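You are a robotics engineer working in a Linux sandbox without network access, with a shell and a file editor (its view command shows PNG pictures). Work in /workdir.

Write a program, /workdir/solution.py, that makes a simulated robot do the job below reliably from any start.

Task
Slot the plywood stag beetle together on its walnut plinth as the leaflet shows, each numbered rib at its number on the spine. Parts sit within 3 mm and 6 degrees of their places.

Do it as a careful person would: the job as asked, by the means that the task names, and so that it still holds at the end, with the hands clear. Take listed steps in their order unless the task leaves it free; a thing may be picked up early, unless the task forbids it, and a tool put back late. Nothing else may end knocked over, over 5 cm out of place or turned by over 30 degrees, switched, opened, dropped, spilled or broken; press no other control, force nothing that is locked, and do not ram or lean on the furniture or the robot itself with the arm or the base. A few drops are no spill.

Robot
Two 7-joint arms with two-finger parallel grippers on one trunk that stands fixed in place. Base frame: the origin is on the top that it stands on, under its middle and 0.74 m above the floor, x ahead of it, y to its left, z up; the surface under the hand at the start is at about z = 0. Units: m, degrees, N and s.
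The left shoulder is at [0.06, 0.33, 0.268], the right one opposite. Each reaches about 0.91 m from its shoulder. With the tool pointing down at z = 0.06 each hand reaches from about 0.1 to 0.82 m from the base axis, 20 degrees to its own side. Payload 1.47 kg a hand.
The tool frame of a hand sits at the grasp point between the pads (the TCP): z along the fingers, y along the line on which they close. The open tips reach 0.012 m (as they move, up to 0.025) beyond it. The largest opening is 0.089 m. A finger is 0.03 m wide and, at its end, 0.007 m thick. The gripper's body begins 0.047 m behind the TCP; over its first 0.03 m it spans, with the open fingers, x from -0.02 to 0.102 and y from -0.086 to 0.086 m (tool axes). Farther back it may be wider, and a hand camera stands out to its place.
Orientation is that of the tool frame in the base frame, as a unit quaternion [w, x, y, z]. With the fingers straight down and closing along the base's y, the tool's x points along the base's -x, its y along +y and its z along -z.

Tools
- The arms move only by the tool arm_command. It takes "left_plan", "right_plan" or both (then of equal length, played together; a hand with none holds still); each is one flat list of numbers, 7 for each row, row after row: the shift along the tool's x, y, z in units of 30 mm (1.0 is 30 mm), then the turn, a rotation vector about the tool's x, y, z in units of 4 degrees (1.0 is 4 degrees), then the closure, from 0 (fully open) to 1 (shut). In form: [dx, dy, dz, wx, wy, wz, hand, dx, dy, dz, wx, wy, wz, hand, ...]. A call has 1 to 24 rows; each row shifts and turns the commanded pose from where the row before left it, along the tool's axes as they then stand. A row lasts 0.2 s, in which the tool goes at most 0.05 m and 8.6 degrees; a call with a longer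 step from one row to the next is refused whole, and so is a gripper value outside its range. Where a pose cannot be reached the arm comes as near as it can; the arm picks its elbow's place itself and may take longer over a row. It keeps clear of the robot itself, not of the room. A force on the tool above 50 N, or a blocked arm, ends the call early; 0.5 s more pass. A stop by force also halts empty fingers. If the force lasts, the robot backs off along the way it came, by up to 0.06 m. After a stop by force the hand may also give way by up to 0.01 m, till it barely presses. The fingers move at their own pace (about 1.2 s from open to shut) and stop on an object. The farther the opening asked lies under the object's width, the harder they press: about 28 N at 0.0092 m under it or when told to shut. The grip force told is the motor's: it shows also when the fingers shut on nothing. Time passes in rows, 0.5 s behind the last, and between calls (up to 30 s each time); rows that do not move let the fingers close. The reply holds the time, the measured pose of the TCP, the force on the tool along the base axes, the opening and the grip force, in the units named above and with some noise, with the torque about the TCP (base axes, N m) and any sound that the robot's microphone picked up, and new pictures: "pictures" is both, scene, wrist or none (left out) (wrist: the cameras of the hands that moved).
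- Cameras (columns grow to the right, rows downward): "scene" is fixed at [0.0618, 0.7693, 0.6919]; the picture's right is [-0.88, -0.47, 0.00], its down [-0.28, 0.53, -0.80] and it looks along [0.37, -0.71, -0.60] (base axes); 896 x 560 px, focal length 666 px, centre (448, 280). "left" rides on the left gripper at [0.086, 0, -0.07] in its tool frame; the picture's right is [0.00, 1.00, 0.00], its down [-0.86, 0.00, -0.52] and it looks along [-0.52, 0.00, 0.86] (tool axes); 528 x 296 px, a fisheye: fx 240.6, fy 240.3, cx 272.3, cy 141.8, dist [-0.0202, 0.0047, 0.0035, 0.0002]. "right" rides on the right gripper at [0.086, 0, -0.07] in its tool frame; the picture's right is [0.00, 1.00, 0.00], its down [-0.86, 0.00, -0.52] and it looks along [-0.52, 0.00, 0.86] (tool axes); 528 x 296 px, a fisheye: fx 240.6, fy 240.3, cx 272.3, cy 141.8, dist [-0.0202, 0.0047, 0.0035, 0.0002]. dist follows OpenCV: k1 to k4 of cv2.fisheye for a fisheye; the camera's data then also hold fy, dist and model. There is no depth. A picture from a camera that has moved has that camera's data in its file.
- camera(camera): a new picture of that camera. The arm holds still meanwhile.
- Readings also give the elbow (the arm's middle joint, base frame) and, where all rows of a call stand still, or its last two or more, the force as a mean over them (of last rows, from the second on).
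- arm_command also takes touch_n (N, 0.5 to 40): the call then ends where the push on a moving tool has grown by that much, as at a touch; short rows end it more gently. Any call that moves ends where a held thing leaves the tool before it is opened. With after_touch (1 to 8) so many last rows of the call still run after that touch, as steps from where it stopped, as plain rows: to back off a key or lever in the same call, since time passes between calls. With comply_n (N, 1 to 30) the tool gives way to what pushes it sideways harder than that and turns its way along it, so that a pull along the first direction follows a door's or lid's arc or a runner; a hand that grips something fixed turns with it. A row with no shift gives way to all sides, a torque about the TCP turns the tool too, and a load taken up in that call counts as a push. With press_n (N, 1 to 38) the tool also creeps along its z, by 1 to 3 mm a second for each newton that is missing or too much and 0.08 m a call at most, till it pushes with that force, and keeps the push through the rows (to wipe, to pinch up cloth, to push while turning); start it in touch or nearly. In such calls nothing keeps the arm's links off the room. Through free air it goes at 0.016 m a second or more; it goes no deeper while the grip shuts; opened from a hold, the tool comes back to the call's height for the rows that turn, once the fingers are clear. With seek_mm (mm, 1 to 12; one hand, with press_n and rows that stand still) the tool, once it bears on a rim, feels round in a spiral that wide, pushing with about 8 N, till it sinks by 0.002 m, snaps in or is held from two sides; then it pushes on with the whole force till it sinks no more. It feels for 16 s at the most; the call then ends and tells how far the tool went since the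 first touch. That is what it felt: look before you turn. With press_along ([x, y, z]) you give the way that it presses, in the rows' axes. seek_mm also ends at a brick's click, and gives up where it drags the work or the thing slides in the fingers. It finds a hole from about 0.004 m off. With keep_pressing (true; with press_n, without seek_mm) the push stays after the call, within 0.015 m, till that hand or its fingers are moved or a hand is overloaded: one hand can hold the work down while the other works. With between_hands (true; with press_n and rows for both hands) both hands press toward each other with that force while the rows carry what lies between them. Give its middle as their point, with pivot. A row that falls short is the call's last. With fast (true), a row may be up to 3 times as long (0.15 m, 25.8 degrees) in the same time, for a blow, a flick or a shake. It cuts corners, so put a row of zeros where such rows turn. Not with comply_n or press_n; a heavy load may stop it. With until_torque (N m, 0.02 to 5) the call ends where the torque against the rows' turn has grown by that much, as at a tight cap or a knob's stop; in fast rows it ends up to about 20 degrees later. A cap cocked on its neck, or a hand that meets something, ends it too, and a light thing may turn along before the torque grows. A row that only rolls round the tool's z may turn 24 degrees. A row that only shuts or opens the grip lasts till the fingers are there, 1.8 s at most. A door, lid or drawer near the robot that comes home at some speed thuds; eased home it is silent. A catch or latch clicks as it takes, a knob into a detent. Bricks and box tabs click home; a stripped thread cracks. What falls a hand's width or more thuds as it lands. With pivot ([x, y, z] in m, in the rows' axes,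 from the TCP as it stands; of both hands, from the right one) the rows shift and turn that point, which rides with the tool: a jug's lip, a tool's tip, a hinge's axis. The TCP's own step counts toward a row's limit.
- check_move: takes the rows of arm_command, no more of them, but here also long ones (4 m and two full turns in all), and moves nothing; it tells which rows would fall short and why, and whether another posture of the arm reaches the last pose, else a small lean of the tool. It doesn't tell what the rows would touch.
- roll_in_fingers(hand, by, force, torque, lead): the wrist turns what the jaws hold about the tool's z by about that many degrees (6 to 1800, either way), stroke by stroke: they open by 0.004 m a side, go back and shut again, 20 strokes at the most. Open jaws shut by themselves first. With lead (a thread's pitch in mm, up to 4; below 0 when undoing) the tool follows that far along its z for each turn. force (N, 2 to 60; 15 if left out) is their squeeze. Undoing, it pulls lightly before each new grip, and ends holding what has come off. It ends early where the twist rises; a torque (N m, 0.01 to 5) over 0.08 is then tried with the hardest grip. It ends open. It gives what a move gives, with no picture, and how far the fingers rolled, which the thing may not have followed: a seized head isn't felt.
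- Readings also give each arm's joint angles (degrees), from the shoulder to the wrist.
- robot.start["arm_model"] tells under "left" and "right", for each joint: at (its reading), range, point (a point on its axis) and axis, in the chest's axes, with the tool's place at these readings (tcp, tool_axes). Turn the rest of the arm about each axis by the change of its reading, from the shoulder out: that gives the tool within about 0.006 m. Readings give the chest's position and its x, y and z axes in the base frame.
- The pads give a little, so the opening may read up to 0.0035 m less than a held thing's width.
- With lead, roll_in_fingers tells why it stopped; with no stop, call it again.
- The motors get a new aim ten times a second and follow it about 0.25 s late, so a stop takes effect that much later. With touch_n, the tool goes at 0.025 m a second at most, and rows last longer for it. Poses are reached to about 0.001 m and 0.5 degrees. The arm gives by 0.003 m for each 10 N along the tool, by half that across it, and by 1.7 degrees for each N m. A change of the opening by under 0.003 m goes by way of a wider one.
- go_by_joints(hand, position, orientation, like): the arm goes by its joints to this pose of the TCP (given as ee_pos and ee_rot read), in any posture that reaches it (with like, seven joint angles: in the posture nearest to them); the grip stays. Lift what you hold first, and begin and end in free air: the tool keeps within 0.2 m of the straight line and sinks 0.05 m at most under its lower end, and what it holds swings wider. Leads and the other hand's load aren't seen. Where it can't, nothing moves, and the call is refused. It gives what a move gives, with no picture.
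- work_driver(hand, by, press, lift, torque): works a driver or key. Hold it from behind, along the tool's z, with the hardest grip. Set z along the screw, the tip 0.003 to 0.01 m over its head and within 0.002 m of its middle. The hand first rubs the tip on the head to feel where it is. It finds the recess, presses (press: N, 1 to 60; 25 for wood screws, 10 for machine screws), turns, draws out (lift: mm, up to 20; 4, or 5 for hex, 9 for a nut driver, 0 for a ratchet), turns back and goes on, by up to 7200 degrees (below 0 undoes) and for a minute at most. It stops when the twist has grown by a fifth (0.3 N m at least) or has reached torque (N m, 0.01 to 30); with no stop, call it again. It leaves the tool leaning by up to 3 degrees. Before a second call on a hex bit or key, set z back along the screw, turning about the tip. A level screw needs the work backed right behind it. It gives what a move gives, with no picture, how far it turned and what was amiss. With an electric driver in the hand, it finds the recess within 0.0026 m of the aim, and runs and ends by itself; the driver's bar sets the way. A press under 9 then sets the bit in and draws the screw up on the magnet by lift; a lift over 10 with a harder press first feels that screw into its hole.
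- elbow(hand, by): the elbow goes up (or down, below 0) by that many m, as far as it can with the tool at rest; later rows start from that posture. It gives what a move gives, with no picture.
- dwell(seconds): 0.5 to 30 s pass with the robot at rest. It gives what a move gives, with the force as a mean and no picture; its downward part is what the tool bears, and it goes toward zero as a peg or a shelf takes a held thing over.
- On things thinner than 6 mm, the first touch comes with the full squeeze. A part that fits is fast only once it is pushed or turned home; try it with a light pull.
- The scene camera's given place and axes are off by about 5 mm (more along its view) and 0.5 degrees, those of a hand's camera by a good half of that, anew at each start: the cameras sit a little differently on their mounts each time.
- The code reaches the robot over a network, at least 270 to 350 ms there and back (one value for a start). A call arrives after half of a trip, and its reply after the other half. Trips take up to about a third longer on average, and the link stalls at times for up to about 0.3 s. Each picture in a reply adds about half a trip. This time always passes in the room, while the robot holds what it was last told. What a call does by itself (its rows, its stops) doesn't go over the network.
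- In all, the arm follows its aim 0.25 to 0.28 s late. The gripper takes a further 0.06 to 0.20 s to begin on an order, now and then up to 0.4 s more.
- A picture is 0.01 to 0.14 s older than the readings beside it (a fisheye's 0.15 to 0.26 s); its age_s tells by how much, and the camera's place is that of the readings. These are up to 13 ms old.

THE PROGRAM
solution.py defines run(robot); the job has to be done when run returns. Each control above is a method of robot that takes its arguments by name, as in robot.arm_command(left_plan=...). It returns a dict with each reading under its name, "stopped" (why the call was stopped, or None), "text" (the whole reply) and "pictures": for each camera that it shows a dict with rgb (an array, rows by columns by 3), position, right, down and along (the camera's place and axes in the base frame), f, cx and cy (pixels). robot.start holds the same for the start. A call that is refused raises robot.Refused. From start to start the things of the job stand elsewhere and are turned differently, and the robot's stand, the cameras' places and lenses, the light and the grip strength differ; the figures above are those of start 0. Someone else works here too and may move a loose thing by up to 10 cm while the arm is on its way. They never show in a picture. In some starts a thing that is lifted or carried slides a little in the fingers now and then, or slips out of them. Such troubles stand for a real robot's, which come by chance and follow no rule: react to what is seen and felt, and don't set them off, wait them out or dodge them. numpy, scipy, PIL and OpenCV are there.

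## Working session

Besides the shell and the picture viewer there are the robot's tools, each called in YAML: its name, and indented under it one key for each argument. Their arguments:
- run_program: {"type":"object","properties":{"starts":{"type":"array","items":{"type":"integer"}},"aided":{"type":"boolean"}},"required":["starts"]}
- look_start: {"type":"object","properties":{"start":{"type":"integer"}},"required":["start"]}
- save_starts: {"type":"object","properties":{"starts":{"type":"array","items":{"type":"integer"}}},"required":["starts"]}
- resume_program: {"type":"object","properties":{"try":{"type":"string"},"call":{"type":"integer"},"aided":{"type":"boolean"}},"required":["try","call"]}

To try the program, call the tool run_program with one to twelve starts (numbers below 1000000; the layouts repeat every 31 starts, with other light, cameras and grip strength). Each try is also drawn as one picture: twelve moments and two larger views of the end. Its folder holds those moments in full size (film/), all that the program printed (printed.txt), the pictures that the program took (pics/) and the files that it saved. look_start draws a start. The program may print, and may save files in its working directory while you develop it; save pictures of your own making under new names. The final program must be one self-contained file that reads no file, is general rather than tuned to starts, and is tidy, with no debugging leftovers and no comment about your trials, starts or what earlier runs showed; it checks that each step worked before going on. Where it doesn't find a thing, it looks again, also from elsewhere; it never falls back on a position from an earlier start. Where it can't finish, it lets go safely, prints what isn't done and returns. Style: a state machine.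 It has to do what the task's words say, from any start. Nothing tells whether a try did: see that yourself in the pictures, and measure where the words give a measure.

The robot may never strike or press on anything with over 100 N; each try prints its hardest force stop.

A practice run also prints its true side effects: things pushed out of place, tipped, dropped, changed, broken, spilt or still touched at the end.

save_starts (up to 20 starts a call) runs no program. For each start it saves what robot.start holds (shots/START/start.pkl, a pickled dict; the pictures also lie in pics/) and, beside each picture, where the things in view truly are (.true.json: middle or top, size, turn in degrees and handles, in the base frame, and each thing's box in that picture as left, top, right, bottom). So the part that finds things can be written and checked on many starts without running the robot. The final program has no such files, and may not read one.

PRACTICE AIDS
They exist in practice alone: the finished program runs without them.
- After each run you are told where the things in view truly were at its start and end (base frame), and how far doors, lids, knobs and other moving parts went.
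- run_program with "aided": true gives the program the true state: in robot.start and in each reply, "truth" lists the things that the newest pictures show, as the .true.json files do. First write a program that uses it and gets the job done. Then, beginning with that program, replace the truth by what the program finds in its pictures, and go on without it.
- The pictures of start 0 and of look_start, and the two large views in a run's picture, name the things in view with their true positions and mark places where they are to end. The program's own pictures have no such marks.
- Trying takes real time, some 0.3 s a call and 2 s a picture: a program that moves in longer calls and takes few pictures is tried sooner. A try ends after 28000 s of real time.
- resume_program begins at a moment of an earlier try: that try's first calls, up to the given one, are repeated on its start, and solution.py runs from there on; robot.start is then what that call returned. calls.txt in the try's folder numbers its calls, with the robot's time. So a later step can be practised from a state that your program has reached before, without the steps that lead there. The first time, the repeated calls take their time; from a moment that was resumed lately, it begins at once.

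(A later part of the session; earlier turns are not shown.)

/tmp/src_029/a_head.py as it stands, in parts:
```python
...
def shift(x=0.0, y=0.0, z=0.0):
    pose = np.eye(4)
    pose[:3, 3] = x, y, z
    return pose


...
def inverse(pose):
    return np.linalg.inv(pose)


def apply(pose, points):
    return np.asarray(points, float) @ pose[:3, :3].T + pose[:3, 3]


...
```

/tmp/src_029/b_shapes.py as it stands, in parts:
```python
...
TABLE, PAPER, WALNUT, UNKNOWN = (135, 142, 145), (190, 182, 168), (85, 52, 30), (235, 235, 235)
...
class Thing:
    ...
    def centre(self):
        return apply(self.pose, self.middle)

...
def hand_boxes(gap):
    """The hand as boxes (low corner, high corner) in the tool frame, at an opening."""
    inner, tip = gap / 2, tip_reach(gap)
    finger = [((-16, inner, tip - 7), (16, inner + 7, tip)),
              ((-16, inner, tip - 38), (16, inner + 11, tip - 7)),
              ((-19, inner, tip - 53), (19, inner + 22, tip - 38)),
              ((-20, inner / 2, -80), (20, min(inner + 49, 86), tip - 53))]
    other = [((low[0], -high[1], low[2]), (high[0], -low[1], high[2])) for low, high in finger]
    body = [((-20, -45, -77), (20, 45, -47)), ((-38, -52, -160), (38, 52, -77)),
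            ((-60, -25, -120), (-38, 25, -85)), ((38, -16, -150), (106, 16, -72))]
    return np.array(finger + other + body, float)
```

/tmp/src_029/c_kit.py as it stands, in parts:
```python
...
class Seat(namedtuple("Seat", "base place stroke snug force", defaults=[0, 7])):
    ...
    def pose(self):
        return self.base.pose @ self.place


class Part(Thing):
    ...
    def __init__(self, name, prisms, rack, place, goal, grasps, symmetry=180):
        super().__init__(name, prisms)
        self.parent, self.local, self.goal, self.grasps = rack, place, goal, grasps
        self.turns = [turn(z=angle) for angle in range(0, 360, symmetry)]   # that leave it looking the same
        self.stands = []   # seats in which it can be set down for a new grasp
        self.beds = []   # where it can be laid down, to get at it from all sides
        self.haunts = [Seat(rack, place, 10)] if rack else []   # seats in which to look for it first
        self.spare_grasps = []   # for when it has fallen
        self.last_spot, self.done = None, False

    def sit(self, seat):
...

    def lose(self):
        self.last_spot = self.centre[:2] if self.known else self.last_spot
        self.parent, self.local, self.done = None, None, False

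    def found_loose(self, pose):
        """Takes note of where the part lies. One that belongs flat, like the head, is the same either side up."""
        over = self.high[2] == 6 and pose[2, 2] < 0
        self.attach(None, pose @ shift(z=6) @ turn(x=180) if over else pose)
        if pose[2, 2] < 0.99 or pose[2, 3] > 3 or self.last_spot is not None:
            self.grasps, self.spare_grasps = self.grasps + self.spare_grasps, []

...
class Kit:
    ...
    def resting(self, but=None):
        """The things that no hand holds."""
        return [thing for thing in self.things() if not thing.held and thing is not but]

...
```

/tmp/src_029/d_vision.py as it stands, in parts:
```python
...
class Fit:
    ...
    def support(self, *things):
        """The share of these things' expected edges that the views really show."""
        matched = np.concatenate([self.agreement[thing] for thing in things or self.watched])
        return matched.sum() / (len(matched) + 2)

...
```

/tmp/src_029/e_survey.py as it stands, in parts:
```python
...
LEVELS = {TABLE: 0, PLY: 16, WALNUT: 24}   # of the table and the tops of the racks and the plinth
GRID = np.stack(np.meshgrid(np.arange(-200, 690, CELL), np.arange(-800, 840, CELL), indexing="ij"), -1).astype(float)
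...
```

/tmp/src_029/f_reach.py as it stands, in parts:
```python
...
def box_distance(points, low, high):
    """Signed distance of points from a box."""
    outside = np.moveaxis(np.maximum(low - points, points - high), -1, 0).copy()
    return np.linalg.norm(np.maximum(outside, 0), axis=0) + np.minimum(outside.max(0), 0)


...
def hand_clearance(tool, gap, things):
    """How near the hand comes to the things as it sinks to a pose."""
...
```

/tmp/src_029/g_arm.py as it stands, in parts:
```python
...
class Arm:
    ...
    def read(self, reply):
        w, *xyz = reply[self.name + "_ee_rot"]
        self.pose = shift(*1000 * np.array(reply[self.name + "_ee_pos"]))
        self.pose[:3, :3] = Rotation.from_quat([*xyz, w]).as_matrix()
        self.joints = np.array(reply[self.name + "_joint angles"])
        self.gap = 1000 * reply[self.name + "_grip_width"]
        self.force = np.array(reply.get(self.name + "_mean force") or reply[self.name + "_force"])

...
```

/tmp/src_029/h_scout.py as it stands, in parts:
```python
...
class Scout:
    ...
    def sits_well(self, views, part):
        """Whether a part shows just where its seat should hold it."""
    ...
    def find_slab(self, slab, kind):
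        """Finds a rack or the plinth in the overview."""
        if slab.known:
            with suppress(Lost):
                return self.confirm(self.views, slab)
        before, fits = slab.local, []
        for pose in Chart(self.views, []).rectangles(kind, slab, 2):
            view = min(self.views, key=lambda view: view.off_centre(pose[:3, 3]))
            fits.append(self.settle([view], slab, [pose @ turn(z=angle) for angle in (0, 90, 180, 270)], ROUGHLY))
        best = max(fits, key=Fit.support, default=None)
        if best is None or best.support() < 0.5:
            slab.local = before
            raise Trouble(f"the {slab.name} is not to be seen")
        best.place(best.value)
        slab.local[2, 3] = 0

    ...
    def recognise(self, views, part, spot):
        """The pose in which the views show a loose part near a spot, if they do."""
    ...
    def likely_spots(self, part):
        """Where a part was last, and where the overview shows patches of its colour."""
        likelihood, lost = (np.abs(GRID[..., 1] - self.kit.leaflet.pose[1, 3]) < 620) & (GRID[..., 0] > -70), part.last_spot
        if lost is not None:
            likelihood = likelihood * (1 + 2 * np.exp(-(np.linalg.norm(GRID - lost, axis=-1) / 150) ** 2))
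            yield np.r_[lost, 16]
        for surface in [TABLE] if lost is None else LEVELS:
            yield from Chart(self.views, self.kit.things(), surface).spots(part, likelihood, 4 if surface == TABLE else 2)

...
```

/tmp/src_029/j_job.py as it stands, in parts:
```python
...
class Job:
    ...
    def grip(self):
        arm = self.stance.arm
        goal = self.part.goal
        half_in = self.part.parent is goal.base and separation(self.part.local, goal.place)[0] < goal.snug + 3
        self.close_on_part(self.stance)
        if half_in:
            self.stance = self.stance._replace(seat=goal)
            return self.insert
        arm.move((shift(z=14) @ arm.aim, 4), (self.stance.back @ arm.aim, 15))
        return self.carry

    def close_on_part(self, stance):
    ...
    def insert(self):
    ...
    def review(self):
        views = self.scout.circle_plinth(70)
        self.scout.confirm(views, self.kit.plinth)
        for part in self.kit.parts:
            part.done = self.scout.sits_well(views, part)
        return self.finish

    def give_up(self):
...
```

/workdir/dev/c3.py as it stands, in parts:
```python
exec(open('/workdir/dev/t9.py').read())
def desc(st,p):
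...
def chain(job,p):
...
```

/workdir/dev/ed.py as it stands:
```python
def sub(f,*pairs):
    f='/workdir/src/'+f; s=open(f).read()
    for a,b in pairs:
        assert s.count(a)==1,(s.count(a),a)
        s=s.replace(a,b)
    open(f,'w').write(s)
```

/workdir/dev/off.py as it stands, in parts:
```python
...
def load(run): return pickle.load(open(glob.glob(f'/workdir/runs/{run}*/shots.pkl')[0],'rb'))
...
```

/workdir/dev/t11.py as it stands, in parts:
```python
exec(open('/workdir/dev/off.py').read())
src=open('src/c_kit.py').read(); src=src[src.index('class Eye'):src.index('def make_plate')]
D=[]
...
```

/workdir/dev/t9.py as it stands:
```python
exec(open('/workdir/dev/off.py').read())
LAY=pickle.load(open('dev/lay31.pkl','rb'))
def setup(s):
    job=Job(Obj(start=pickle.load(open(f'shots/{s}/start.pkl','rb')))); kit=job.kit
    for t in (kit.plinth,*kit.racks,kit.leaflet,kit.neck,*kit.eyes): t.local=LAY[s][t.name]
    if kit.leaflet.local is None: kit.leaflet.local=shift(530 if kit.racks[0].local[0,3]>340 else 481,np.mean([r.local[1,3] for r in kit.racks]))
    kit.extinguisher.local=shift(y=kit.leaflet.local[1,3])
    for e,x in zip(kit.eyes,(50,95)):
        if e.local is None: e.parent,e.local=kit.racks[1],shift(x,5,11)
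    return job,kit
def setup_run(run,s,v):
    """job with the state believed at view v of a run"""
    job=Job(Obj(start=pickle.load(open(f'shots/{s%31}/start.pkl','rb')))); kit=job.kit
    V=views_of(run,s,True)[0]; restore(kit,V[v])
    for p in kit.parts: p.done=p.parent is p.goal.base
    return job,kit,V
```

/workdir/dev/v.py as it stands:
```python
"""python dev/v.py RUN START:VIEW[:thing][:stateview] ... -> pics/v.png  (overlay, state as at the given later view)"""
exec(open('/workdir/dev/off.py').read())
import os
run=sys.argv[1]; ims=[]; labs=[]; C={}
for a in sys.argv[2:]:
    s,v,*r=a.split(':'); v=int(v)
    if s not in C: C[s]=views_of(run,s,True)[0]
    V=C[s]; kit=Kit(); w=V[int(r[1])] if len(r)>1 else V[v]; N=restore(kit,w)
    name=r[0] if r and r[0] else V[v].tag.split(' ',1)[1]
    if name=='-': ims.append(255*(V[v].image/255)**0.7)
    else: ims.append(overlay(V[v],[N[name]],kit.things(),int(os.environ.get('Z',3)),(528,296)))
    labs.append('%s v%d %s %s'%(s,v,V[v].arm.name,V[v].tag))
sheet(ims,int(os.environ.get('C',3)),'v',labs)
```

View /workdir/pics/v.png

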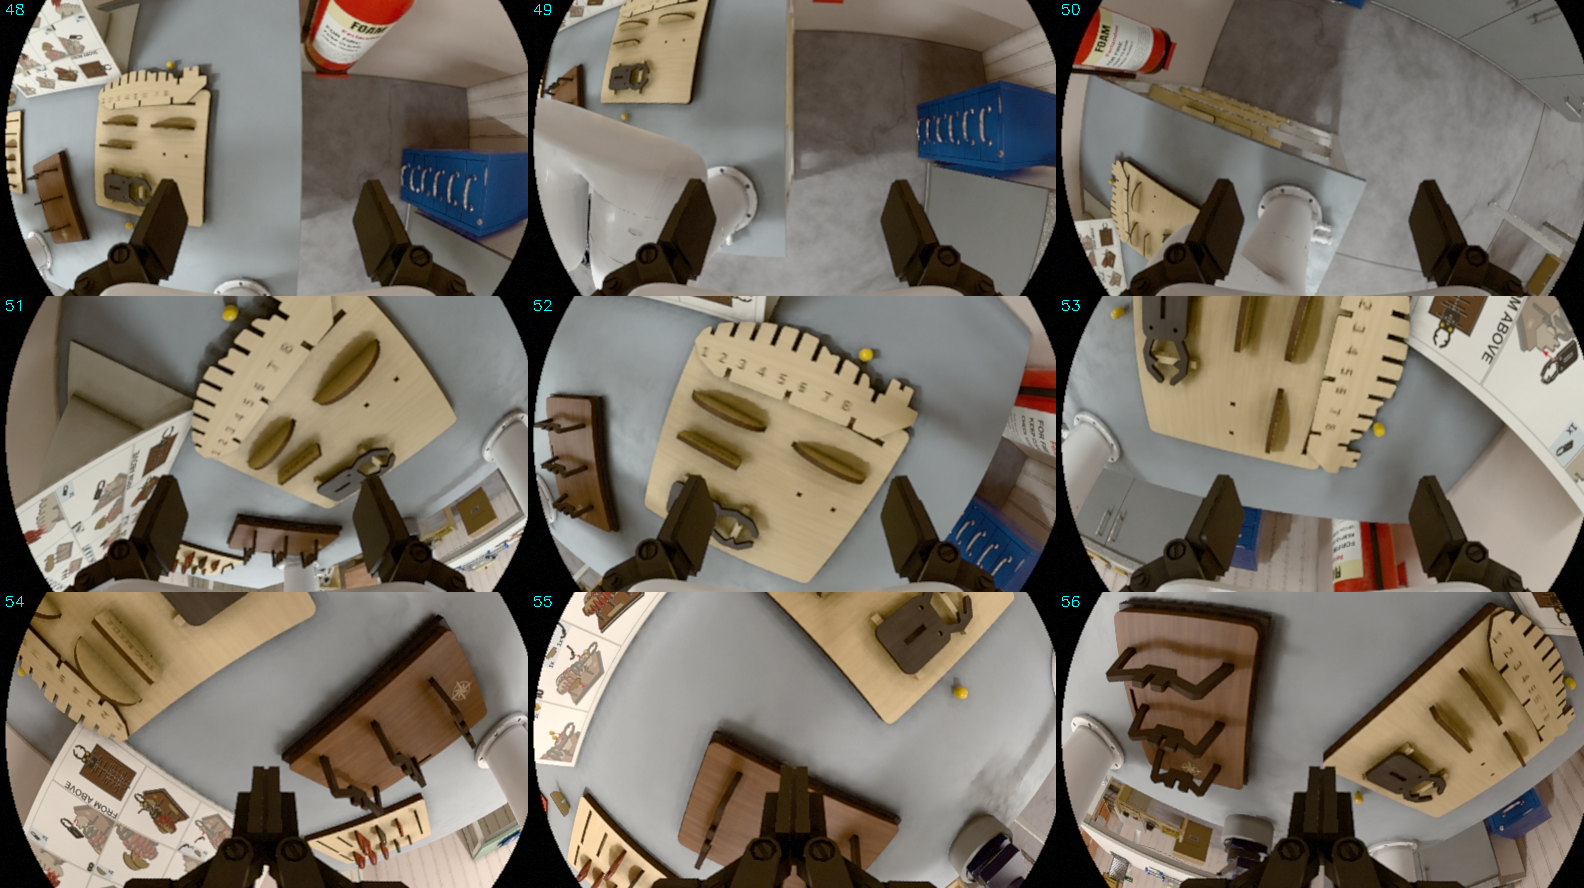

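```bash
cd /workdir; for f in runs/02[149]_*/log.txt; do awk '/^==/{st=$2} st=="review" && /fit v/ && !/plinth|rack/ {split($0,a,"|"); print a[3]}' $f; done | python -c "
import sys,collections,numpy as np
D=collections.defaultdict(list)
for l in sys.stdin:
    *n,r=l.split(); a,b=map(int,r.split('/')); D[' '.join(n)].append((a/max(b,1),b))
for n,v in D.items(): v=np.array(v); print(n,len(v),np.percentile(v[:,0],[0,10,50]).round(2),np.percentile(v[:,1],[0,50]))
"; Z=5 python dev/v.py 029 147:166:neck 147:167:neck 147:168:neck 147:169:neck 147:170:neck 147:171:neck
```

```text
wide leg arch 27 [0.81 0.91 0.95] [157. 195.]
medium leg arch 27 [0.74 0.81 0.89] [146. 176.]
narrow leg arch 27 [0.85 0.88 0.93] [181. 215.]
spine 27 [0.53 0.59 0.67] [531. 614.]
rib 1 27 [0.86 0.88 0.93] [ 82. 107.]
rib 2 27 [0.71 0.73 0.79] [168. 251.]
rib 3 27 [0.73 0.77 0.83] [213. 274.]
rib 4 27 [0.72 0.76 0.81] [237. 285.]
rib 5 27 [0.67 0.75 0.8 ] [300. 331.]
rib 6 27 [0.76 0.84 0.86] [207. 288.]
rib 7 27 [0.74 0.88 0.92] [250. 272.]
rib 8 27 [0.68 0.81 0.86] [184. 218.]
neck 27 [0.3  0.33 0.57] [39. 61.]
left wing rail 21 [0.62 0.69 0.78] [212. 300.]
right wing rail 21 [0.56 0.59 0.71] [227. 289.]
head 21 [0.78 0.83 0.89] [604. 783.]
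left eye 21 [0.88 0.92 0.97] [56. 97.]
right eye 21 [0.86 0.89 0.95] [ 63. 106.]
title plate 21 [0.59 0.62 0.7 ] [248. 315.]
feeler 21 [0.65 0.67 0.74] [273. 336.]
```

View /workdir/pics/v.png

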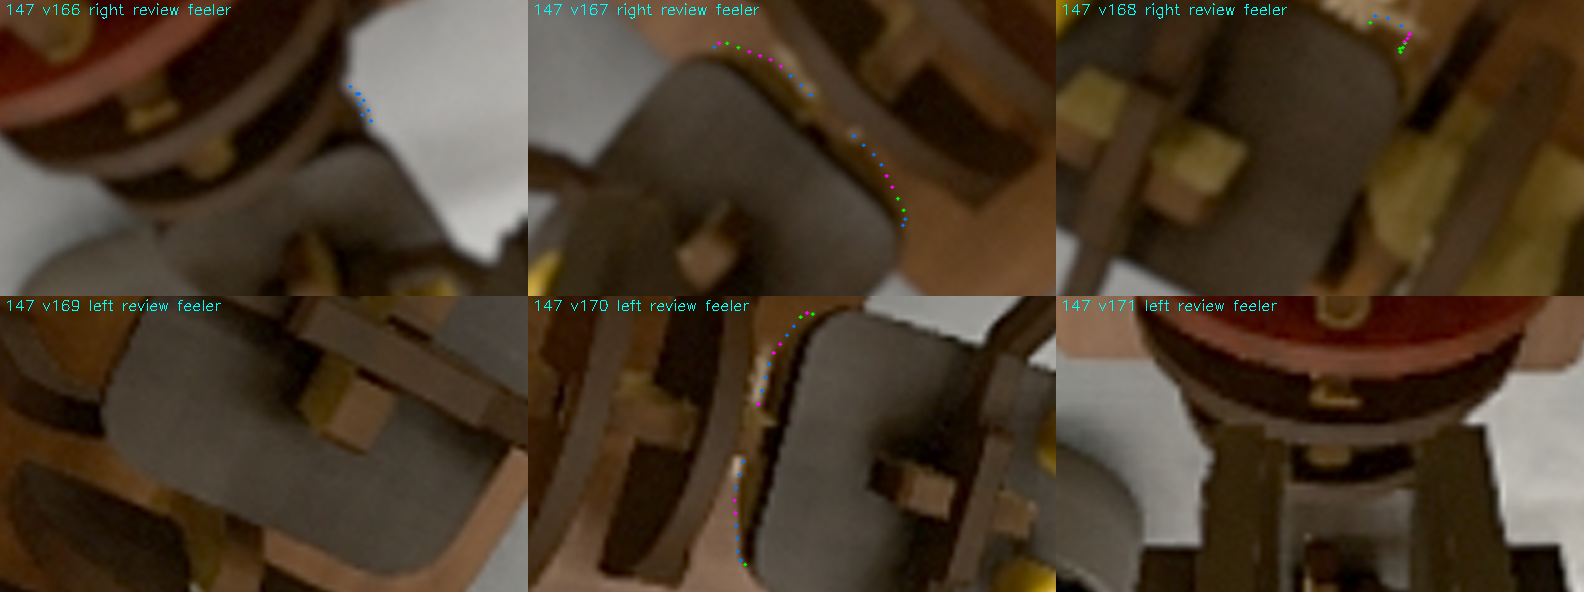

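```bash
cd /workdir; cat > /tmp/e.py <<'EOF'
import sys; sys.path.insert(0,'/workdir/dev')
from ed import sub
sub('j_job.py',
("""        for part in self.kit.parts:
            part.done = self.scout.sits_well(views, part)
""","""        for part in self.kit.parts:
            if part is not self.kit.neck:   # the head hides it, and holds it down
                part.done = self.scout.sits_well(views, part)
"""),
("""        self.close_on_part(self.stance)
        if half_in:
""","""        self.part.leave_trail()
        self.close_on_part(self.stance)
        if half_in:
"""))
sub('c_kit.py',
("""        self.last_spot, self.done = None, False
""","""        self.trail = []   # the last two spots at which it was taken up or lost
        self.done = False
"""),
("""    def lose(self):
        self.last_spot = self.centre[:2] if self.known else self.last_spot
""","""    def leave_trail(self):
        if self.known:
            self.trail = [*self.trail[-1:], self.centre[:2]]

    def lose(self):
        self.leave_trail()
"""),
("or self.last_spot is not None:","or self.trail:"))
sub('h_scout.py',
('''        """Where a part was last, and where the overview shows patches of its colour."""
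        likelihood, lost = (np.abs(GRID[..., 1] - self.kit.leaflet.pose[1, 3]) < 620) & (GRID[..., 0] > -70), part.last_spot
        if lost is not None:
            likelihood = likelihood * (1 + 2 * np.exp(-(np.linalg.norm(GRID - lost, axis=-1) / 150) ** 2))
            yield np.r_[lost, 16]
        for surface in [TABLE] if lost is None else LEVELS:
''','''        """Spots along a part's last way, and those where the overview shows patches of its colour."""
        likelihood = (np.abs(GRID - (285, self.kit.leaflet.pose[1, 3])) < (355, 620)).all(-1)
        if part.trail:
            start, end = part.trail[0], part.trail[-1]
            way = np.linspace(start, end, 1 + math.ceil((math.dist(start, end) - 30) / 130))
            likelihood = likelihood * (1 + 2 * np.exp(-(np.linalg.norm(GRID[..., None, :] - way, axis=-1).min(-1) / 150) ** 2))
            yield from np.insert(way, 2, 16, axis=1)
        for surface in LEVELS if part.trail else [TABLE]:
'''))
EOF
python /tmp/e.py; grep -n last_spot src/*.py dev/*.py | cut -c1-120; python - <<'EOF'
import pickle,numpy as np
L=pickle.load(open('/workdir/dev/lay31.pkl','rb'))
L=L.values() if isinstance(L,dict) else L
print(sorted(round(l[n][0,3]) for l in L for n in ('neck','left eye','right eye') if l[n] is not None)[-8:])
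EOF
cat > dev/c5.py <<'EOF'
exec(open('/workdir/dev/c3.py').read().split('job,kit,V=')[0])
job,kit,V=setup_run('029',132,51); p=kit.spine; kit.extinguisher.local=shift(y=kit.leaflet.local[1,3])
p.trail=[np.array([473,-152.])]; P=job.scout.recognise(V[51:54],p,np.array([473,-152,16])); print(vec(P)); p.found_loose(P); print(p.centre); chain(job,p)
EOF
python dev/c5.py; grep -v "go  at\|pictures" runs/029_start129/log.txt | head -14 | cut -c1-170; for s in 141 136; do grep -B9 "== recover" runs/029_start$s/log.txt | cut -c1-210 | head -42; done
```

```text
dev/e42.py:8:        if p.name==FROM: p.last_spot=np.array([300.,0]); break
[522, 532, 532, 537, 570, 582, 594, 602]
[ 466.44 -148.96   19.    -69.73   68.58  -68.58]
[ 502.68 -147.86   19.  ]
 l w63 at [35.  2. 32.] dir [ 0.  1. -0.] c21 > r w6 at [-8.  0. 44.] dir [ 0.  0. -1.] c0 > goal 2s
== survey 
     settle v9 plinth 1 0.98 194 [381.1 -88.1  -0.9] [  0.   0. 173.]
     settle v9 plinth 1 0.48 -78 [415.6 177.6   0.7] [ -0.  -0. -96.]
     settle v9 rack of the ribs 1 0.98 712 [367.5 201.4   4.3] [ -0.  -0. -96.]
     settle v9 rack of the ribs 1 0.18 -856 [ 301.8 -470.2    2.3] [ 0.  0. 97.]
     settle v9 rack of the spine 1 0.35 -459 [366.8 201.3   2.6] [ -0.  -0. -96.]
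     settle v9 rack of the spine 1 0.23 -849 [ 307.6 -469.4    2.1] [ 0.  0. 97.]
== recover 
== survey 
     fit v19 0.75 | plinth [ 3.3  3.3  0.   0.   0.  -0.1] | plinth 1177/1557
     fit v19 0.77 | rack of the ribs [4.3 0.8 0.  0.  0.  0.3] | rack of the ribs 970/1383
     settle v19 rack of the spine 1 0.26 -725 [366.5 202.3   1.1] [ -0.  -0. -96.]
     settle v19 rack of the spine 1 0.89 564 [ 332.6 -466.1    3.4] [  0.   0. -83.]
     fit v19 0.97 | plinth [ 3.5 -2.   0.   0.   0.  -0.1] rack of the ribs [-1.2 -2.8  0.   0.   0.  -0.1] rack of the spine [-3.6 -3.3  0.   0.   0.  -0.2] cam [ 2.4  2
== approach neck
   #314 t=757 l r1  at [261.2 145.5 161.8] err [-0.5  0.4  1.5] F [-0.1 -0.1  0.2] gap 19.8 
   #315 t=759 l go  at [459.8 300.7 182.9] err [-0.6  0.2 -0.1] F [0.2 1.  0.2] gap 19.8 [ -4. -25.   2. 161. -82.   6. -79.]
   #316 t=762 l go  at [167.5 374.3  93. ] err [-0.5  0.2  0.2] F [-0.1  0.8 -0.2] gap 19.8 [ -48.  -13.    0.  162. -167.  -44. -155.]
   #317 t=763 l r1 {'pictures': 'wrist'} at [167.9 374.3  92.9] err [-0.1  0.2  0.1] F [-0.2 -0.1  0.1] gap 19.8 
     fit v84 0.96 | neck [-0.2 -0.3  0.  -0.  -0.  -0.2] | neck 44/44
== grip neck
   #318 t=766 l r13 {'touch_n': 4} at [168.2 374.5  52.3] err [-0.1  0.6 19.5] F [0.2 0.9 0.2] gap 19.8  left hand out of reach, approached as far as the arm can: row 8 (row 8: the arm would meet the robot's bo
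   #319 t=768 l r6  at [168.3 373.3  93.1] err [-0.  -0.6  0.3] F [ 0.4 -0.3  0.1] gap 19.8 
== recover neck
--
   #420 t=1024 r r1  at [267.1 -93.  244.7] err [ 0.2 -0.2 -0.1] F [ 0.2 -0.1 -0. ] gap 27.2 
   #421 t=1028 l go  at [258.3 527.5 330. ] err [ 0.3 -0.5  0. ] F [-0.2 -0.7  0.2] gap 19.8 [-44. -39.  -1. 134.  -0.  85.   1.]
   #422 t=1031 r go  at [195.    0.  149.6] err [-0.3  0.7 -0.4] F [-0.2 -0.2 -0.3] gap 27.2 [ 66. -16.   2. 147.   0.  49. -13.]
   #423 t=1034 r r8 {'touch_n': 6} at [195.2  -0.3  93.7] err [-0.1  0.4  0.8] F [-0.1 -0.1  0. ] gap 27.2 
   #424 t=1035 r r1 {'pictures': 'wrist'} at [195.1  -0.4  93.5] err [-0.2  0.3  0.6] F [-0.1  0.2 -0.3] gap 27.2 
     fit v110 0.93 | right eye [0.  0.4 0.  0.  0.  0. ] | right eye 28/28
== grip right eye
   #425 t=1039 r r13 {'touch_n': 4} at [194.5  -1.5  41.3] err [0. 0. 0.] F [-0.5 -0.3  1.3] gap 27.2  stopped in row 13 (right hand): the force on the tool changed by as much as was asked; the commanded pose n
   #426 t=1041 r r7  at [195.9  -0.1  91.9] err [ 0.7  1.  -1. ] F [ 0.1 -0.3  0.9] gap 27.2 
== recover right eye
--
   #449 t=1101 r go  at [336.1 -95.3  97.5] err [-0.  -0.2  0.8] F [-0.5  0.5  0.5] gap 88.0 [  37.   -8.    4.  149.    1.   38. -135.]
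   #450 t=1102 r r1 {'pictures': 'wrist'} at [336.  -95.5  97.3] err [-0.1 -0.4  0.6] F [ 0.4  0.2 -0.1] gap 88.0 
     fit v116 0.68 | rack of the spine [-0.7  0.4  0.   0.   0.  -0.1] | rack of the spine 75/105
     fit v116 0.64 | title plate [-0.  -0.  -0.  -0.3  0.  -0. ] | title plate 54/82
== grip title plate
   #451 t=1106 r r13 {'touch_n': 4} at [337.1 -94.2  37.4] err [0.3 0.3 0.6] F [ 0.1  0.  -1.1] gap 88.0 
   #452 t=1108 r r1  at [337.3 -94.3  37.4] err [0.5 0.2 0.6] F [0.3 0.2 0.2] gap 76.2 
   #453 t=1111 r r8  at [335.8 -94.4  96.8] err [-1.   0.1  0. ] F [ 0.3 -0.2 -0.5] gap 76.2 
== carry title plate
== recover title plate
== carry title plate
== recover title plate
--
     fit v136 0.89 | rib 1 [-0.2 -0.1  0.3  1.4 -0.2 -1.5] | rib 1 87/96
     fit v136 0.83 | rib 2 [ 0.1 -0.2  0.9  0.7 -0.1  0.1] | rib 2 232/276
     fit v136 0.88 | rib 3 [-0.   0.   0.9  0.3 -0.1 -0.1] | rib 3 260/292
     fit v136 0.82 | rib 4 [-0.  -0.   0.6  0.2 -0.3 -0.2] | rib 4 233/283
     fit v136 0.84 | rib 5 [-0.1 -0.1  0.5 -0.1 -0.  -0.3] | rib 5 279/331
     fit v136 0.87 | rib 6 [ 0.  -0.5  0.2  0.  -0.3 -0. ] | rib 6 269/306
     fit v136 0.88 | rib 7 [-0.2 -0.2 -0.1 -0.4 -0.7 -2.7] | rib 7 274/311
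   #406 t=1035 r go  at [ 257.9 -528.   329.8] err [-0.1 -0.  -0.2] F [-0.3 -0.6  0.2] gap 12.9 [-44. -39.  -1. 134.  -0.  85.   1.]
   #407 t=1041 l go  at [ 227.  -158.6   92.4] err [-0.   0.5 -0.5] F [ 0.3  0.6 -0.6] gap 27.1 [ 69.  19.   3. 116.  -1.  45.  73.]
   #408 t=1042 l r1 {'pictures': 'wrist'} at [ 227.3 -158.5   92.5] err [ 0.3  0.6 -0.4] F [ 0.2 -0.2  0.4] gap 27.1 
     fit v105 0.65 | left eye [-0.3  0.4  0.   0.   0.  -0. ] | left eye 17/24
== grip left eye
   #409 t=1046 l r13 {'touch_n': 4} at [ 227.2 -159.1   33.2] err [0.6 0.4 0.3] F [-0.1 -0.8 -0.1] gap 27.1 
   #410 t=1048 l r1  at [ 227.2 -159.1   33.3] err [0.6 0.4 0.4] F [ 0.2 -0.3 -0.2] gap 0.1 
   #411 t=1049 l r1  at [ 227.2 -159.1   33.3] err [0.6 0.4 0.4] F [-0.3  0.1  0.2] gap 26.8 
   #412 t=1052 l r8  at [ 227.1 -159.7   93.4] err [ 0.5 -0.2  0.5] F [0.  0.7 0.4] gap 26.8 
== recover left eye
```

```bash
cd /workdir; sed -n '/#426 /,/#433 /p;/#453 /,/#466 /p' runs/029_start141/log.txt | cut -c1-200; for f in runs/02[1349]_*/log.txt; do grep -m6 "settle.*\(plinth\|rack\)" $f | awk '{for(i=1;i<=NF;i++) if($i ~ /^0\.[0-9][0-9]$/){print $i; break}}'; done | sort -n | uniq -c | awk '{printf "%s:%s ",$2,$1}'; cat > /tmp/q.py <<'EOF'
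exec(open('/workdir/dev/t9.py').read())
job,kit,V=setup_run('029',141,110); T=V[110].tool; e=kit.eyes[1]
for dz in (-45,-52,-56,-60):
    t=shift(z=dz)@T; print(dz,[(p.name,round(c,1)) for p in kit.resting(e) if (c:=hand_clearance(t,27,[p]))<8])
h=apply(inverse(shift(z=-52)@T)@kit.head.pose,kit.head.points); B=hand_boxes(27); d=box_distance(h[:,None],B[:,0],B[:,1]).min(1); print(h[d.argsort()[:6]],np.sort(d)[:6])
EOF
python /tmp/q.py
```

```text
   #426 t=1041 r r7  at [195.9  -0.1  91.9] err [ 0.7  1.  -1. ] F [ 0.1 -0.3  0.9] gap 27.2 
== recover right eye
== choose right eye
== approach right eye
   #427 t=1046 l r1  at [258.5 527.3 330.2] err [ 0.5 -0.7  0.2] F [-0.3  0.3 -0.2] gap 26.8 
   #428 t=1047 r r2  at [196.8  -0.5 149.8] err [ 1.6  0.6 -0.2] F [-0.5  0.7  0.1] gap 27.2 
   #429 t=1050 r go  at [ 257.3 -528.3  329.7] err [-0.7 -0.3 -0.3] F [-0.4  0.4 -1.1] gap 27.2 [-44. -39.  -1. 134.  -1.  85.   1.]
   #430 t=1054 l go  at [194.2  -0.4 150.1] err [0.8 0.3 0.1] F [0.2 0.2 0.3] gap 26.4 [ 62. -16.   6. 147.   2.  49. -43.]
   #431 t=1057 l r8 {'touch_n': 6} at [193.8  -1.3  93.6] err [ 0.4 -0.6  0.7] F [-0.6  0.1 -0.3] gap 26.4 
   #432 t=1058 l r1 {'pictures': 'wrist'} at [193.8  -1.2  93.7] err [ 0.4 -0.5  0.8] F [0.2 0.2 0.2] gap 26.4 
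     fit v111 0.94 | right eye [ 0.2 -1.4  0.   0.   0.  -0. ] | right eye 32/32
== grip right eye
   #433 t=1062 l r13 {'touch_n': 4} at [194.1   1.3  34.1] err [0.4 0.6 1.2] F [ 0.4 -1.6 -0.3] gap 26.4 
   #453 t=1111 r r8  at [335.8 -94.4  96.8] err [-1.   0.1  0. ] F [ 0.3 -0.2 -0.5] gap 76.2 
== carry title plate
== recover title plate
== carry title plate
== recover title plate
== carry title plate
   #454 t=1144 r go  at [ 442.3 -164.3   61.7] err [-0.3 -0.4 -0. ] F [-0.8  0.7 -0.1] gap 76.2 [ 26.   7.  -2. 140.   0.  33.  29.]
== align title plate
   #455 t=1147 l go  at [ 271.3 -147.9  166.1] err [-0.  -0.2 -0.4] F [-0.4  0.8  1.1] gap 19.4 [ 73.  10.   7. 124. -58.  50. -66.]
   #456 t=1148 l r1 {'pictures': 'wrist'} at [ 271.4 -147.3  166.4] err [ 0.1  0.4 -0.1] F [-0.   0.1  0. ] gap 19.4 
   #457 t=1150 r r1 {'pictures': 'wrist'} at [ 442.4 -163.9   62.1] err [-0.2  0.   0.4] F [-0.   0.2 -0.3] gap 76.2 
     fit v118 0.82 | rack of the spine [ 0.7 -0.9  0.   0.   0.   0.1] | rack of the spine 184/223
     fit v118 0.98 | title plate [-0.   0.3  0.2 -0.  -0.  -0. ] | title plate 159/160
     fit v118 0.99 | title plate [-0.1  0.3  0.2 -0.1 -0.  -0.1] | title plate 160/160
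== insert title plate
   #458 t=1152 r r4 {'touch_n': 3} at [ 440.1 -164.3   49.9] err [-1.1 -0.  -0.5] F [-0.1  0.  -0.4] gap 76.2 
   #459 t=1155 r r12 {'touch_n': 3.5} at [ 440.7 -163.9   37.1] err [0. 0. 0.] F [0.1 0.1 0.1] rot [-0.01 -0.11 -0.13] gap 76.2  stopped in row 12 (right hand): the force on the tool changed by as muc
== release title plate
   #460 t=1156 r r1  at [ 440.6 -163.9   37.1] err [-0.1  0.   0. ] F [ 0.3  0.  -0.2] gap 82.9 
   #461 t=1159 r r6  at [ 440.9 -165.    87.3] err [ 0.2 -1.1  0.2] F [ 0.6  0.4 -0.1] gap 82.9 
== verify title plate
   #462 t=1160 l r1 {'pictures': 'wrist'} at [ 271.4 -147.3  166.4] err [ 0.1  0.4 -0.1] F [ 0.2 -0.1  0.2] gap 19.4 
   #463 t=1161 r r1 {'pictures': 'wrist'} at [ 440.9 -164.9   87.4] err [ 0.2 -1.   0.3] F [-0. -0.  0.] gap 82.9 
     fit v120 0.88 | rack of the spine [ 0.1  0.2  0.   0.   0.  -0.1] | rack of the spine 179/217
     fit v120 0.97 | title plate [ 0.  -0.1 -0.2  1.1  0.1 -0. ] | title plate 161/164
== choose title plate
== approach title plate
   #464 t=1164 l r1  at [ 271.4 -147.3  166.3] err [ 0.1  0.4 -0.2] F [-0.1  0.1  0. ] gap 88.0 
   #465 t=1166 r r4  at [ 440.3 -165.1  190.9] err [-0.4 -1.2  0.9] F [-0.5  0.2  0.1] gap 82.9 
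   #466 t=1168 r go  at [ 335.3 -321.2  326.6] err [-0.4  0.  -0.2] F [-0.1  0.6  0.5] gap 82.9 [  2. -40.   0. 135.   0.  85.  14.]
0.18:2 0.20:2 0.21:3 0.22:6 0.23:4 0.24:5 0.25:2 0.26:6 0.27:6 0.28:9 0.29:2 0.30:10 0.31:10 0.32:9 0.33:7 0.34:4 0.35:3 0.36:7 0.37:3 0.38:4 0.41:1 0.42:1 0.44:1 0.48:1 0.49:1 0.82:1 0.83:2 0.84:4 0.85:3 0.86:3 0.87:3 0.88:5 0.89:5 0.90:7 0.91:6 0.92:12 0.93:7 0.94:8 0.95:7 0.96:9 0.97:3 0.98:5 0.99:17 -45 [('head', np.float64(1.8))]
-52 [('rack of the spine', np.float64(5.9)), ('head', np.float64(1.8))]
-56 [('rack of the spine', np.float64(4.3)), ('head', np.float64(1.8))]
-60 [('rack of the spine', np.float64(1.9)), ('head', np.float64(1.8))]
[[ 21.79  -1.88 -52.53]
 [ 21.79  -1.88 -54.93]
 [ 22.1   -0.48 -50.73]
 [ 22.1   -0.47 -56.73]
 [ 22.57  -3.17 -50.73]
 [ 22.57  -3.15 -56.73]] [1.79 1.79 2.1  2.1  2.57 2.57]
```

```bash
cd /workdir; cat > /tmp/e.py <<'EOF'
import sys; sys.path.insert(0,'/workdir/dev')
from ed import sub
sub('h_scout.py',("best.support() < 0.5:","best.support() < 0.65:"))
sub('b_shapes.py',("((-20, -45, -77), (20, 45, -47))","((-23, -45, -77), (24, 45, -47))"))
EOF
python /tmp/e.py; awk '/== approach rib 1/{f=1} /== approach rib 2/{f=0} f' runs/029_start143/log.txt | awk '/^==/{st=$2} !(st=="survey" && /^   #/)' | cut -c1-190 | head -70
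```

```text
== approach rib 1
   #149 t=335 l r1  at [270.  192.9 171.8] err [-0.2  0.5 -0.2] F [ 0.  -0.2  0. ] gap 20.3 
   #150 t=337 l r4  at [270.3 193.2 290.5] err [0.1 0.8 0.5] F [ 0.1 -0.3  0.5] gap 20.3 
   #151 t=340 l go  at [294.7 619.3 290.4] err [-0.4  0.4  0.4] F [-0.3  0.5 -0.1] gap 20.3 [ -46.  -21.   -4.  127.   -2.   74. -140.]
   #152 t=348 l r24 {'touch_n': 6} at [295.3 619.2 105.1] err [ 0.2  0.3 -0.1] F [0.1 1.3 0.4] gap 20.3 
   #153 t=349 l r1 {'pictures': 'wrist'} at [295.4 619.3 105.5] err [0.3 0.4 0.3] F [ 0.   0.  -0.3] gap 20.3 
     fit v47 0.92 | rack of the ribs [-0.5 -0.2  0.   0.   0.  -0. ] | rack of the ribs 84/84
     fit v47 0.87 | rib 1 [-0.1  0.   0.  -0.1  0.  -0. ] | rib 1 26/28
== grip rib 1
   #154 t=353 l r13 {'touch_n': 4} at [294.1 619.4  45.6] err [-0.9 -0.1  0.4] F [ 0.5 -0.3 -0.1] gap 20.3 
   #155 t=355 l r1  at [294.9 620.1  45.7] err [-0.1  0.6  0.5] F [-0.2 -0.2  0.1] gap 6.0 
== recover rib 1
== survey rib 1
     fit v57 0.90 | plinth [0.1 0.1 0.  0.  0.  0. ] | plinth 1191/1368
     fit v57 0.97 | rack of the ribs [0.2 0.  0.  0.  0.  0.1] | rack of the ribs 1110/1119
     fit v57 0.92 | rack of the spine [-0.6 -0.2  0.   0.   0.  -0. ] | rack of the spine 1248/1334
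     fit v57 0.93 | plinth [0.1 0.1 0.  0.  0.  0. ] rack of the ribs [ 0.1 -0.1  0.   0.   0.   0. ] rack of the spine [-0.1 -0.2  0.   0.   0.  -0.1] | plinth 1183/1368 rack of the ribs 11
     fit v60 0.53 | rib 1 [ 0.2  0.6  2.3 -0.9  0.  -0.2] | rib 1 35/64
     fit v60 0.30 | rib 1 [ 0.   0.1  0.  -1.5 -0.  -0. ] | rib 1 23/74
     settle v63 rib 1 3 0.74 36 [292.5 597.4  19.8] [-70.  71. -68.]
     settle v63 rib 1 3 0.74 38 [292.3 597.4  19. ] [-70.  68. -68.]
     settle v66 rib 1 3 0.71 32 [584.1 606.3  24.4] [-104. -107.  -29.]
     settle v71 rib 1 3 0.62 8 [580.6 704.6  28.1] [ 47. -20.  83.]
     settle v72 rib 1 3 0.76 26 [595.3 765.1  25.9] [  20. -139.  -33.]
     settle v75 rib 1 3 0.82 60 [292.6 597.3  19.8] [72. 70. 68.]
     settle v75 rib 1 3 0.81 64 [292.3 597.2  19. ] [69. 69. 69.]
== choose rib 1
== approach rib 8
   #223 t=545 l r1  at [291.5 614.5 146. ] err [-0.1  0.4  0.4] F [0.  0.2 0. ] gap 19.9 
   #224 t=551 l go  at [328.4 629.4 108.1] err [-0.3  0.2  0.7] F [-0.5 -0.2 -0.3] gap 19.9 [ -56.   16.   -1.  118.   17.   73. -156.]
   #225 t=552 l r1 {'pictures': 'wrist'} at [328.1 629.6 107.7] err [-0.6  0.4  0.3] F [0.3 0.3 0.1] gap 19.9 
     fit v76 0.93 | rack of the ribs [-0.3 -0.2  0.   0.   0.  -0.1] | rack of the ribs 90/91
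     fit v76 0.86 | rib 8 [-0.   0.  -0.   0.4  0.  -0. ] | rib 8 50/56
== grip rib 8
   #226 t=556 l r13 {'touch_n': 4} at [328.8 629.6  47.1] err [ 0.3  0.  -0.3] F [0.1 0.2 0.8] gap 19.9 
   #227 t=557 l r1  at [328.7 629.7  47.1] err [ 0.2  0.1 -0.3] F [-0.1  0.  -0.4] gap 5.9 
   #228 t=560 l r8  at [328.3 630.4 106.9] err [-0.2  0.8 -0.5] F [ 0.3  0.2 -0.9] gap 5.9 
== carry rib 8
   #229 t=564 r go  at [ 258.3 -528.2  329.4] err [ 0.3 -0.2 -0.6] F [-1.  -0.7 -1.1] gap 89.1 [-44. -39.  -1. 134.  -1.  85.   1.]
   #230 t=566 l r7  at [328.8 630.2 289.5] err [ 0.3  0.6 -0.5] F [ 0.8  0.1 -0.5] gap 5.9 
   #231 t=573 l go  at [441.7 -44.8 289.9] err [-0.2  0.  -0.1] F [0.2 0.  0. ] gap 5.9 [ 56.  33.  -3.  62. -19. 107. 137.]
   #232 t=581 l r24 {'touch_n': 6} at [ 421.6 -127.3  123.5] err [-0.9 -0.5  2. ] F [-0.5 -0.7  0.6] gap 5.9 
   #233 t=584 l r7 {'touch_n': 6} at [ 415.6 -151.2   74.7] err [-1.2 -0.5  2.3] F [-1.6 -0.4 -0.5] gap 5.9 
== align rib 8
   #234 t=586 l r1 {'pictures': 'wrist'} at [ 415.6 -150.7   74.5] err [-1.2 -0.   2.1] F [-0.1  0.3 -0. ] gap 5.9 
     fit v77 0.94 | rack of the spine [0.4 0.5 0.  0.  0.  0.1] | rack of the spine 86/86
     fit v77 0.83 | rib 8 [-0.  -0.1 -0.   0.1  0.  -0.1] | rib 8 19/21
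     fit v77 0.87 | rib 8 [-0.5 -0.2  0.1  0.2  0.2 -0.3] | rib 8 27/29
== insert rib 8
   #235 t=588 l r5 {'touch_n': 3} at [ 416.4 -151.1   61.6] err [-0.9 -0.5  1.7] F [-0.6  0.1  0. ] gap 5.9 
   #236 t=591 l r12 {'touch_n': 3.5} at [ 416.8 -151.1   47.8] err [-0.5 -0.5  1.6] F [-0.8  0.2 -0.9] rot [-0.13  0.12 -0.09] gap 5.9 
== release rib 8
   #237 t=593 l r1  at [ 416.6 -151.    47.4] err [-0.7 -0.4  1.2] F [ 0.1  0.  -0.2] gap 13.0 
   #238 t=595 l r6  at [ 416.4 -150.6   97.8] err [-0.9  0.   1.6] F [0.1 0.  0. ] gap 13.0 
== verify rib 8
   #239 t=596 l r1 {'pictures': 'wrist'} at [ 416.5 -150.7   97.4] err [-0.8 -0.1  1.2] F [-0.2  0.3  0.1] gap 13.0 
   #240 t=597 r r1 {'pictures': 'wrist'} at [ 258.  -528.1  330.1] err [ 0.  -0.1  0.1] F [-0.1  0.2  0.2] gap 89.1 
     fit v79 0.97 | rack of the spine [-0.  -0.2  0.   0.   0.   0. ] | rack of the spine 246/247
     fit v79 0.88 | rib 8 [-0.  -0.2  0.5 -0.2  0.   0.1] | rib 8 72/80
== choose rib 8
== approach rib 1
   #241 t=604 l r1  at [ 416.5 -150.7   97.4] err [-0.8 -0.1  1.2] F [-0.2 -0.2  0.2] gap 46.2 
   #242 t=605 l r4  at [ 427.7 -105.   191.4] err [-0.4 -0.   1.4] F [ 0.2 -0.3 -0.1] gap 46.2 
   #243 t=608 l go  at [543.8 315.2 222.1] err [ 0.6 -0.3 -0.6] F [0.3 0.3 0.2] gap 46.2 [  9.  12.  -4. 101.  -8.  78.  94.]
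   #244 t=610 l go  at [308.4 579.4 189.9] err [ 0.1 -0.9 -0.1] F [-0.8 -0.2  0.2] gap 46.2 [-43. -20.  -2. 144.  -1.  56.  46.]
   #245 t=615 l r12 {'touch_n': 6} at [309.  580.6 103.1] err [0.7 0.3 1.2] F [-0.1  1.3  0. ] gap 46.2 
   #246 t=616 l r1 {'pictures': 'wrist'} at [309.1 580.5 103. ] err [0.8 0.2 1.1] F [-0.3 -0.   0.1] gap 46.2 
     fit v80 0.76 | rib 1 [ 0.3 -0.   0.7  0.   0.1  0. ] | rib 1 28/35
== grip rib 1
   #247 t=620 l r13 {'touch_n': 4} at [309.3 580.2  43.1] err [0.3 0.2 1.2] F [0.2 0.5 0.3] gap 46.2 
```

```bash
cd /workdir && ls && wc -l src/*.py && cat mk.sh && cat dev/sims.sh && diff -r /tmp/src_029 src
```

```text
dev
lib_truth.py
log.txt
mk.sh
pics
runs
shots
solution.py
src
start0
    74 src/a_head.py
   183 src/b_shapes.py
   316 src/c_kit.py
   230 src/d_vision.py
   242 src/e_survey.py
   187 src/f_reach.py
   329 src/g_arm.py
   220 src/h_scout.py
   196 src/i_plan.py
   226 src/j_job.py
  2203 total
#!/bin/sh
cd /workdir && cat src/*.py dev/rec.py "$@" > solution.py && python -c "import solution" && date
export OMP_NUM_THREADS=1 OPENBLAS_NUM_THREADS=1; cd /workdir
(python dev/sim.py $(seq 0 15) > /tmp/a.txt 2>&1 &  python dev/sim.py $(seq 16 30) > /tmp/b.txt 2>&1; wait); cat /tmp/a.txt /tmp/b.txt | uniq | cut -c1-110 | tr -s ' ' | tr '\n' ';' | sed 's/start /\n/g; s/The beetle is complete./OK/g' | cut -c1-420
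diff -r /tmp/src_029/b_shapes.py src/b_shapes.py
179c179
<     body = [((-20, -45, -77), (20, 45, -47)), ((-38, -52, -160), (38, 52, -77)),
---
>     body = [((-23, -45, -77), (24, 45, -47)), ((-38, -52, -160), (38, 52, -77)),
diff -r /tmp/src_029/c_kit.py src/c_kit.py
42c42,43
<         self.last_spot, self.done = None, False
---
>         self.trail = []   # the last two spots at which it was taken up or lost
>         self.done = False
46a48,51
>     def leave_trail(self):
>         if self.known:
>             self.trail = [*self.trail[-1:], self.centre[:2]]
> 
48c53
<         self.last_spot = self.centre[:2] if self.known else self.last_spot
---
>         self.leave_trail()
55c60
<         if pose[2, 2] < 0.99 or pose[2, 3] > 3 or self.last_spot is not None:
---
>         if pose[2, 2] < 0.99 or pose[2, 3] > 3 or self.trail:
diff -r /tmp/src_029/h_scout.py src/h_scout.py
125c125
<         if best is None or best.support() < 0.5:
---
>         if best is None or best.support() < 0.65:
201,206c201,208
<         """Where a part was last, and where the overview shows patches of its colour."""
<         likelihood, lost = (np.abs(GRID[..., 1] - self.kit.leaflet.pose[1, 3]) < 620) & (GRID[..., 0] > -70), part.last_spot
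<         if lost is not None:
<             likelihood = likelihood * (1 + 2 * np.exp(-(np.linalg.norm(GRID - lost, axis=-1) / 150) ** 2))
<             yield np.r_[lost, 16]
<         for surface in [TABLE] if lost is None else LEVELS:
---
>         """Spots along a part's last way, and those where the overview shows patches of its colour."""
>         likelihood = (np.abs(GRID - (285, self.kit.leaflet.pose[1, 3])) < (355, 620)).all(-1)
>         if part.trail:
>             start, end = part.trail[0], part.trail[-1]
>             way = np.linspace(start, end, 1 + math.ceil((math.dist(start, end) - 30) / 130))
>             likelihood = likelihood * (1 + 2 * np.exp(-(np.linalg.norm(GRID[..., None, :] - way, axis=-1).min(-1) / 150) ** 2))
>             yield from np.insert(way, 2, 16, axis=1)
>         for surface in LEVELS if part.trail else [TABLE]:
diff -r /tmp/src_029/j_job.py src/j_job.py
91a92
>         self.part.leave_trail()
199c200,201
<             part.done = self.scout.sits_well(views, part)
---
>             if part is not self.kit.neck:   # the head hides it, and holds it down
>                 part.done = self.scout.sits_well(views, part)
```

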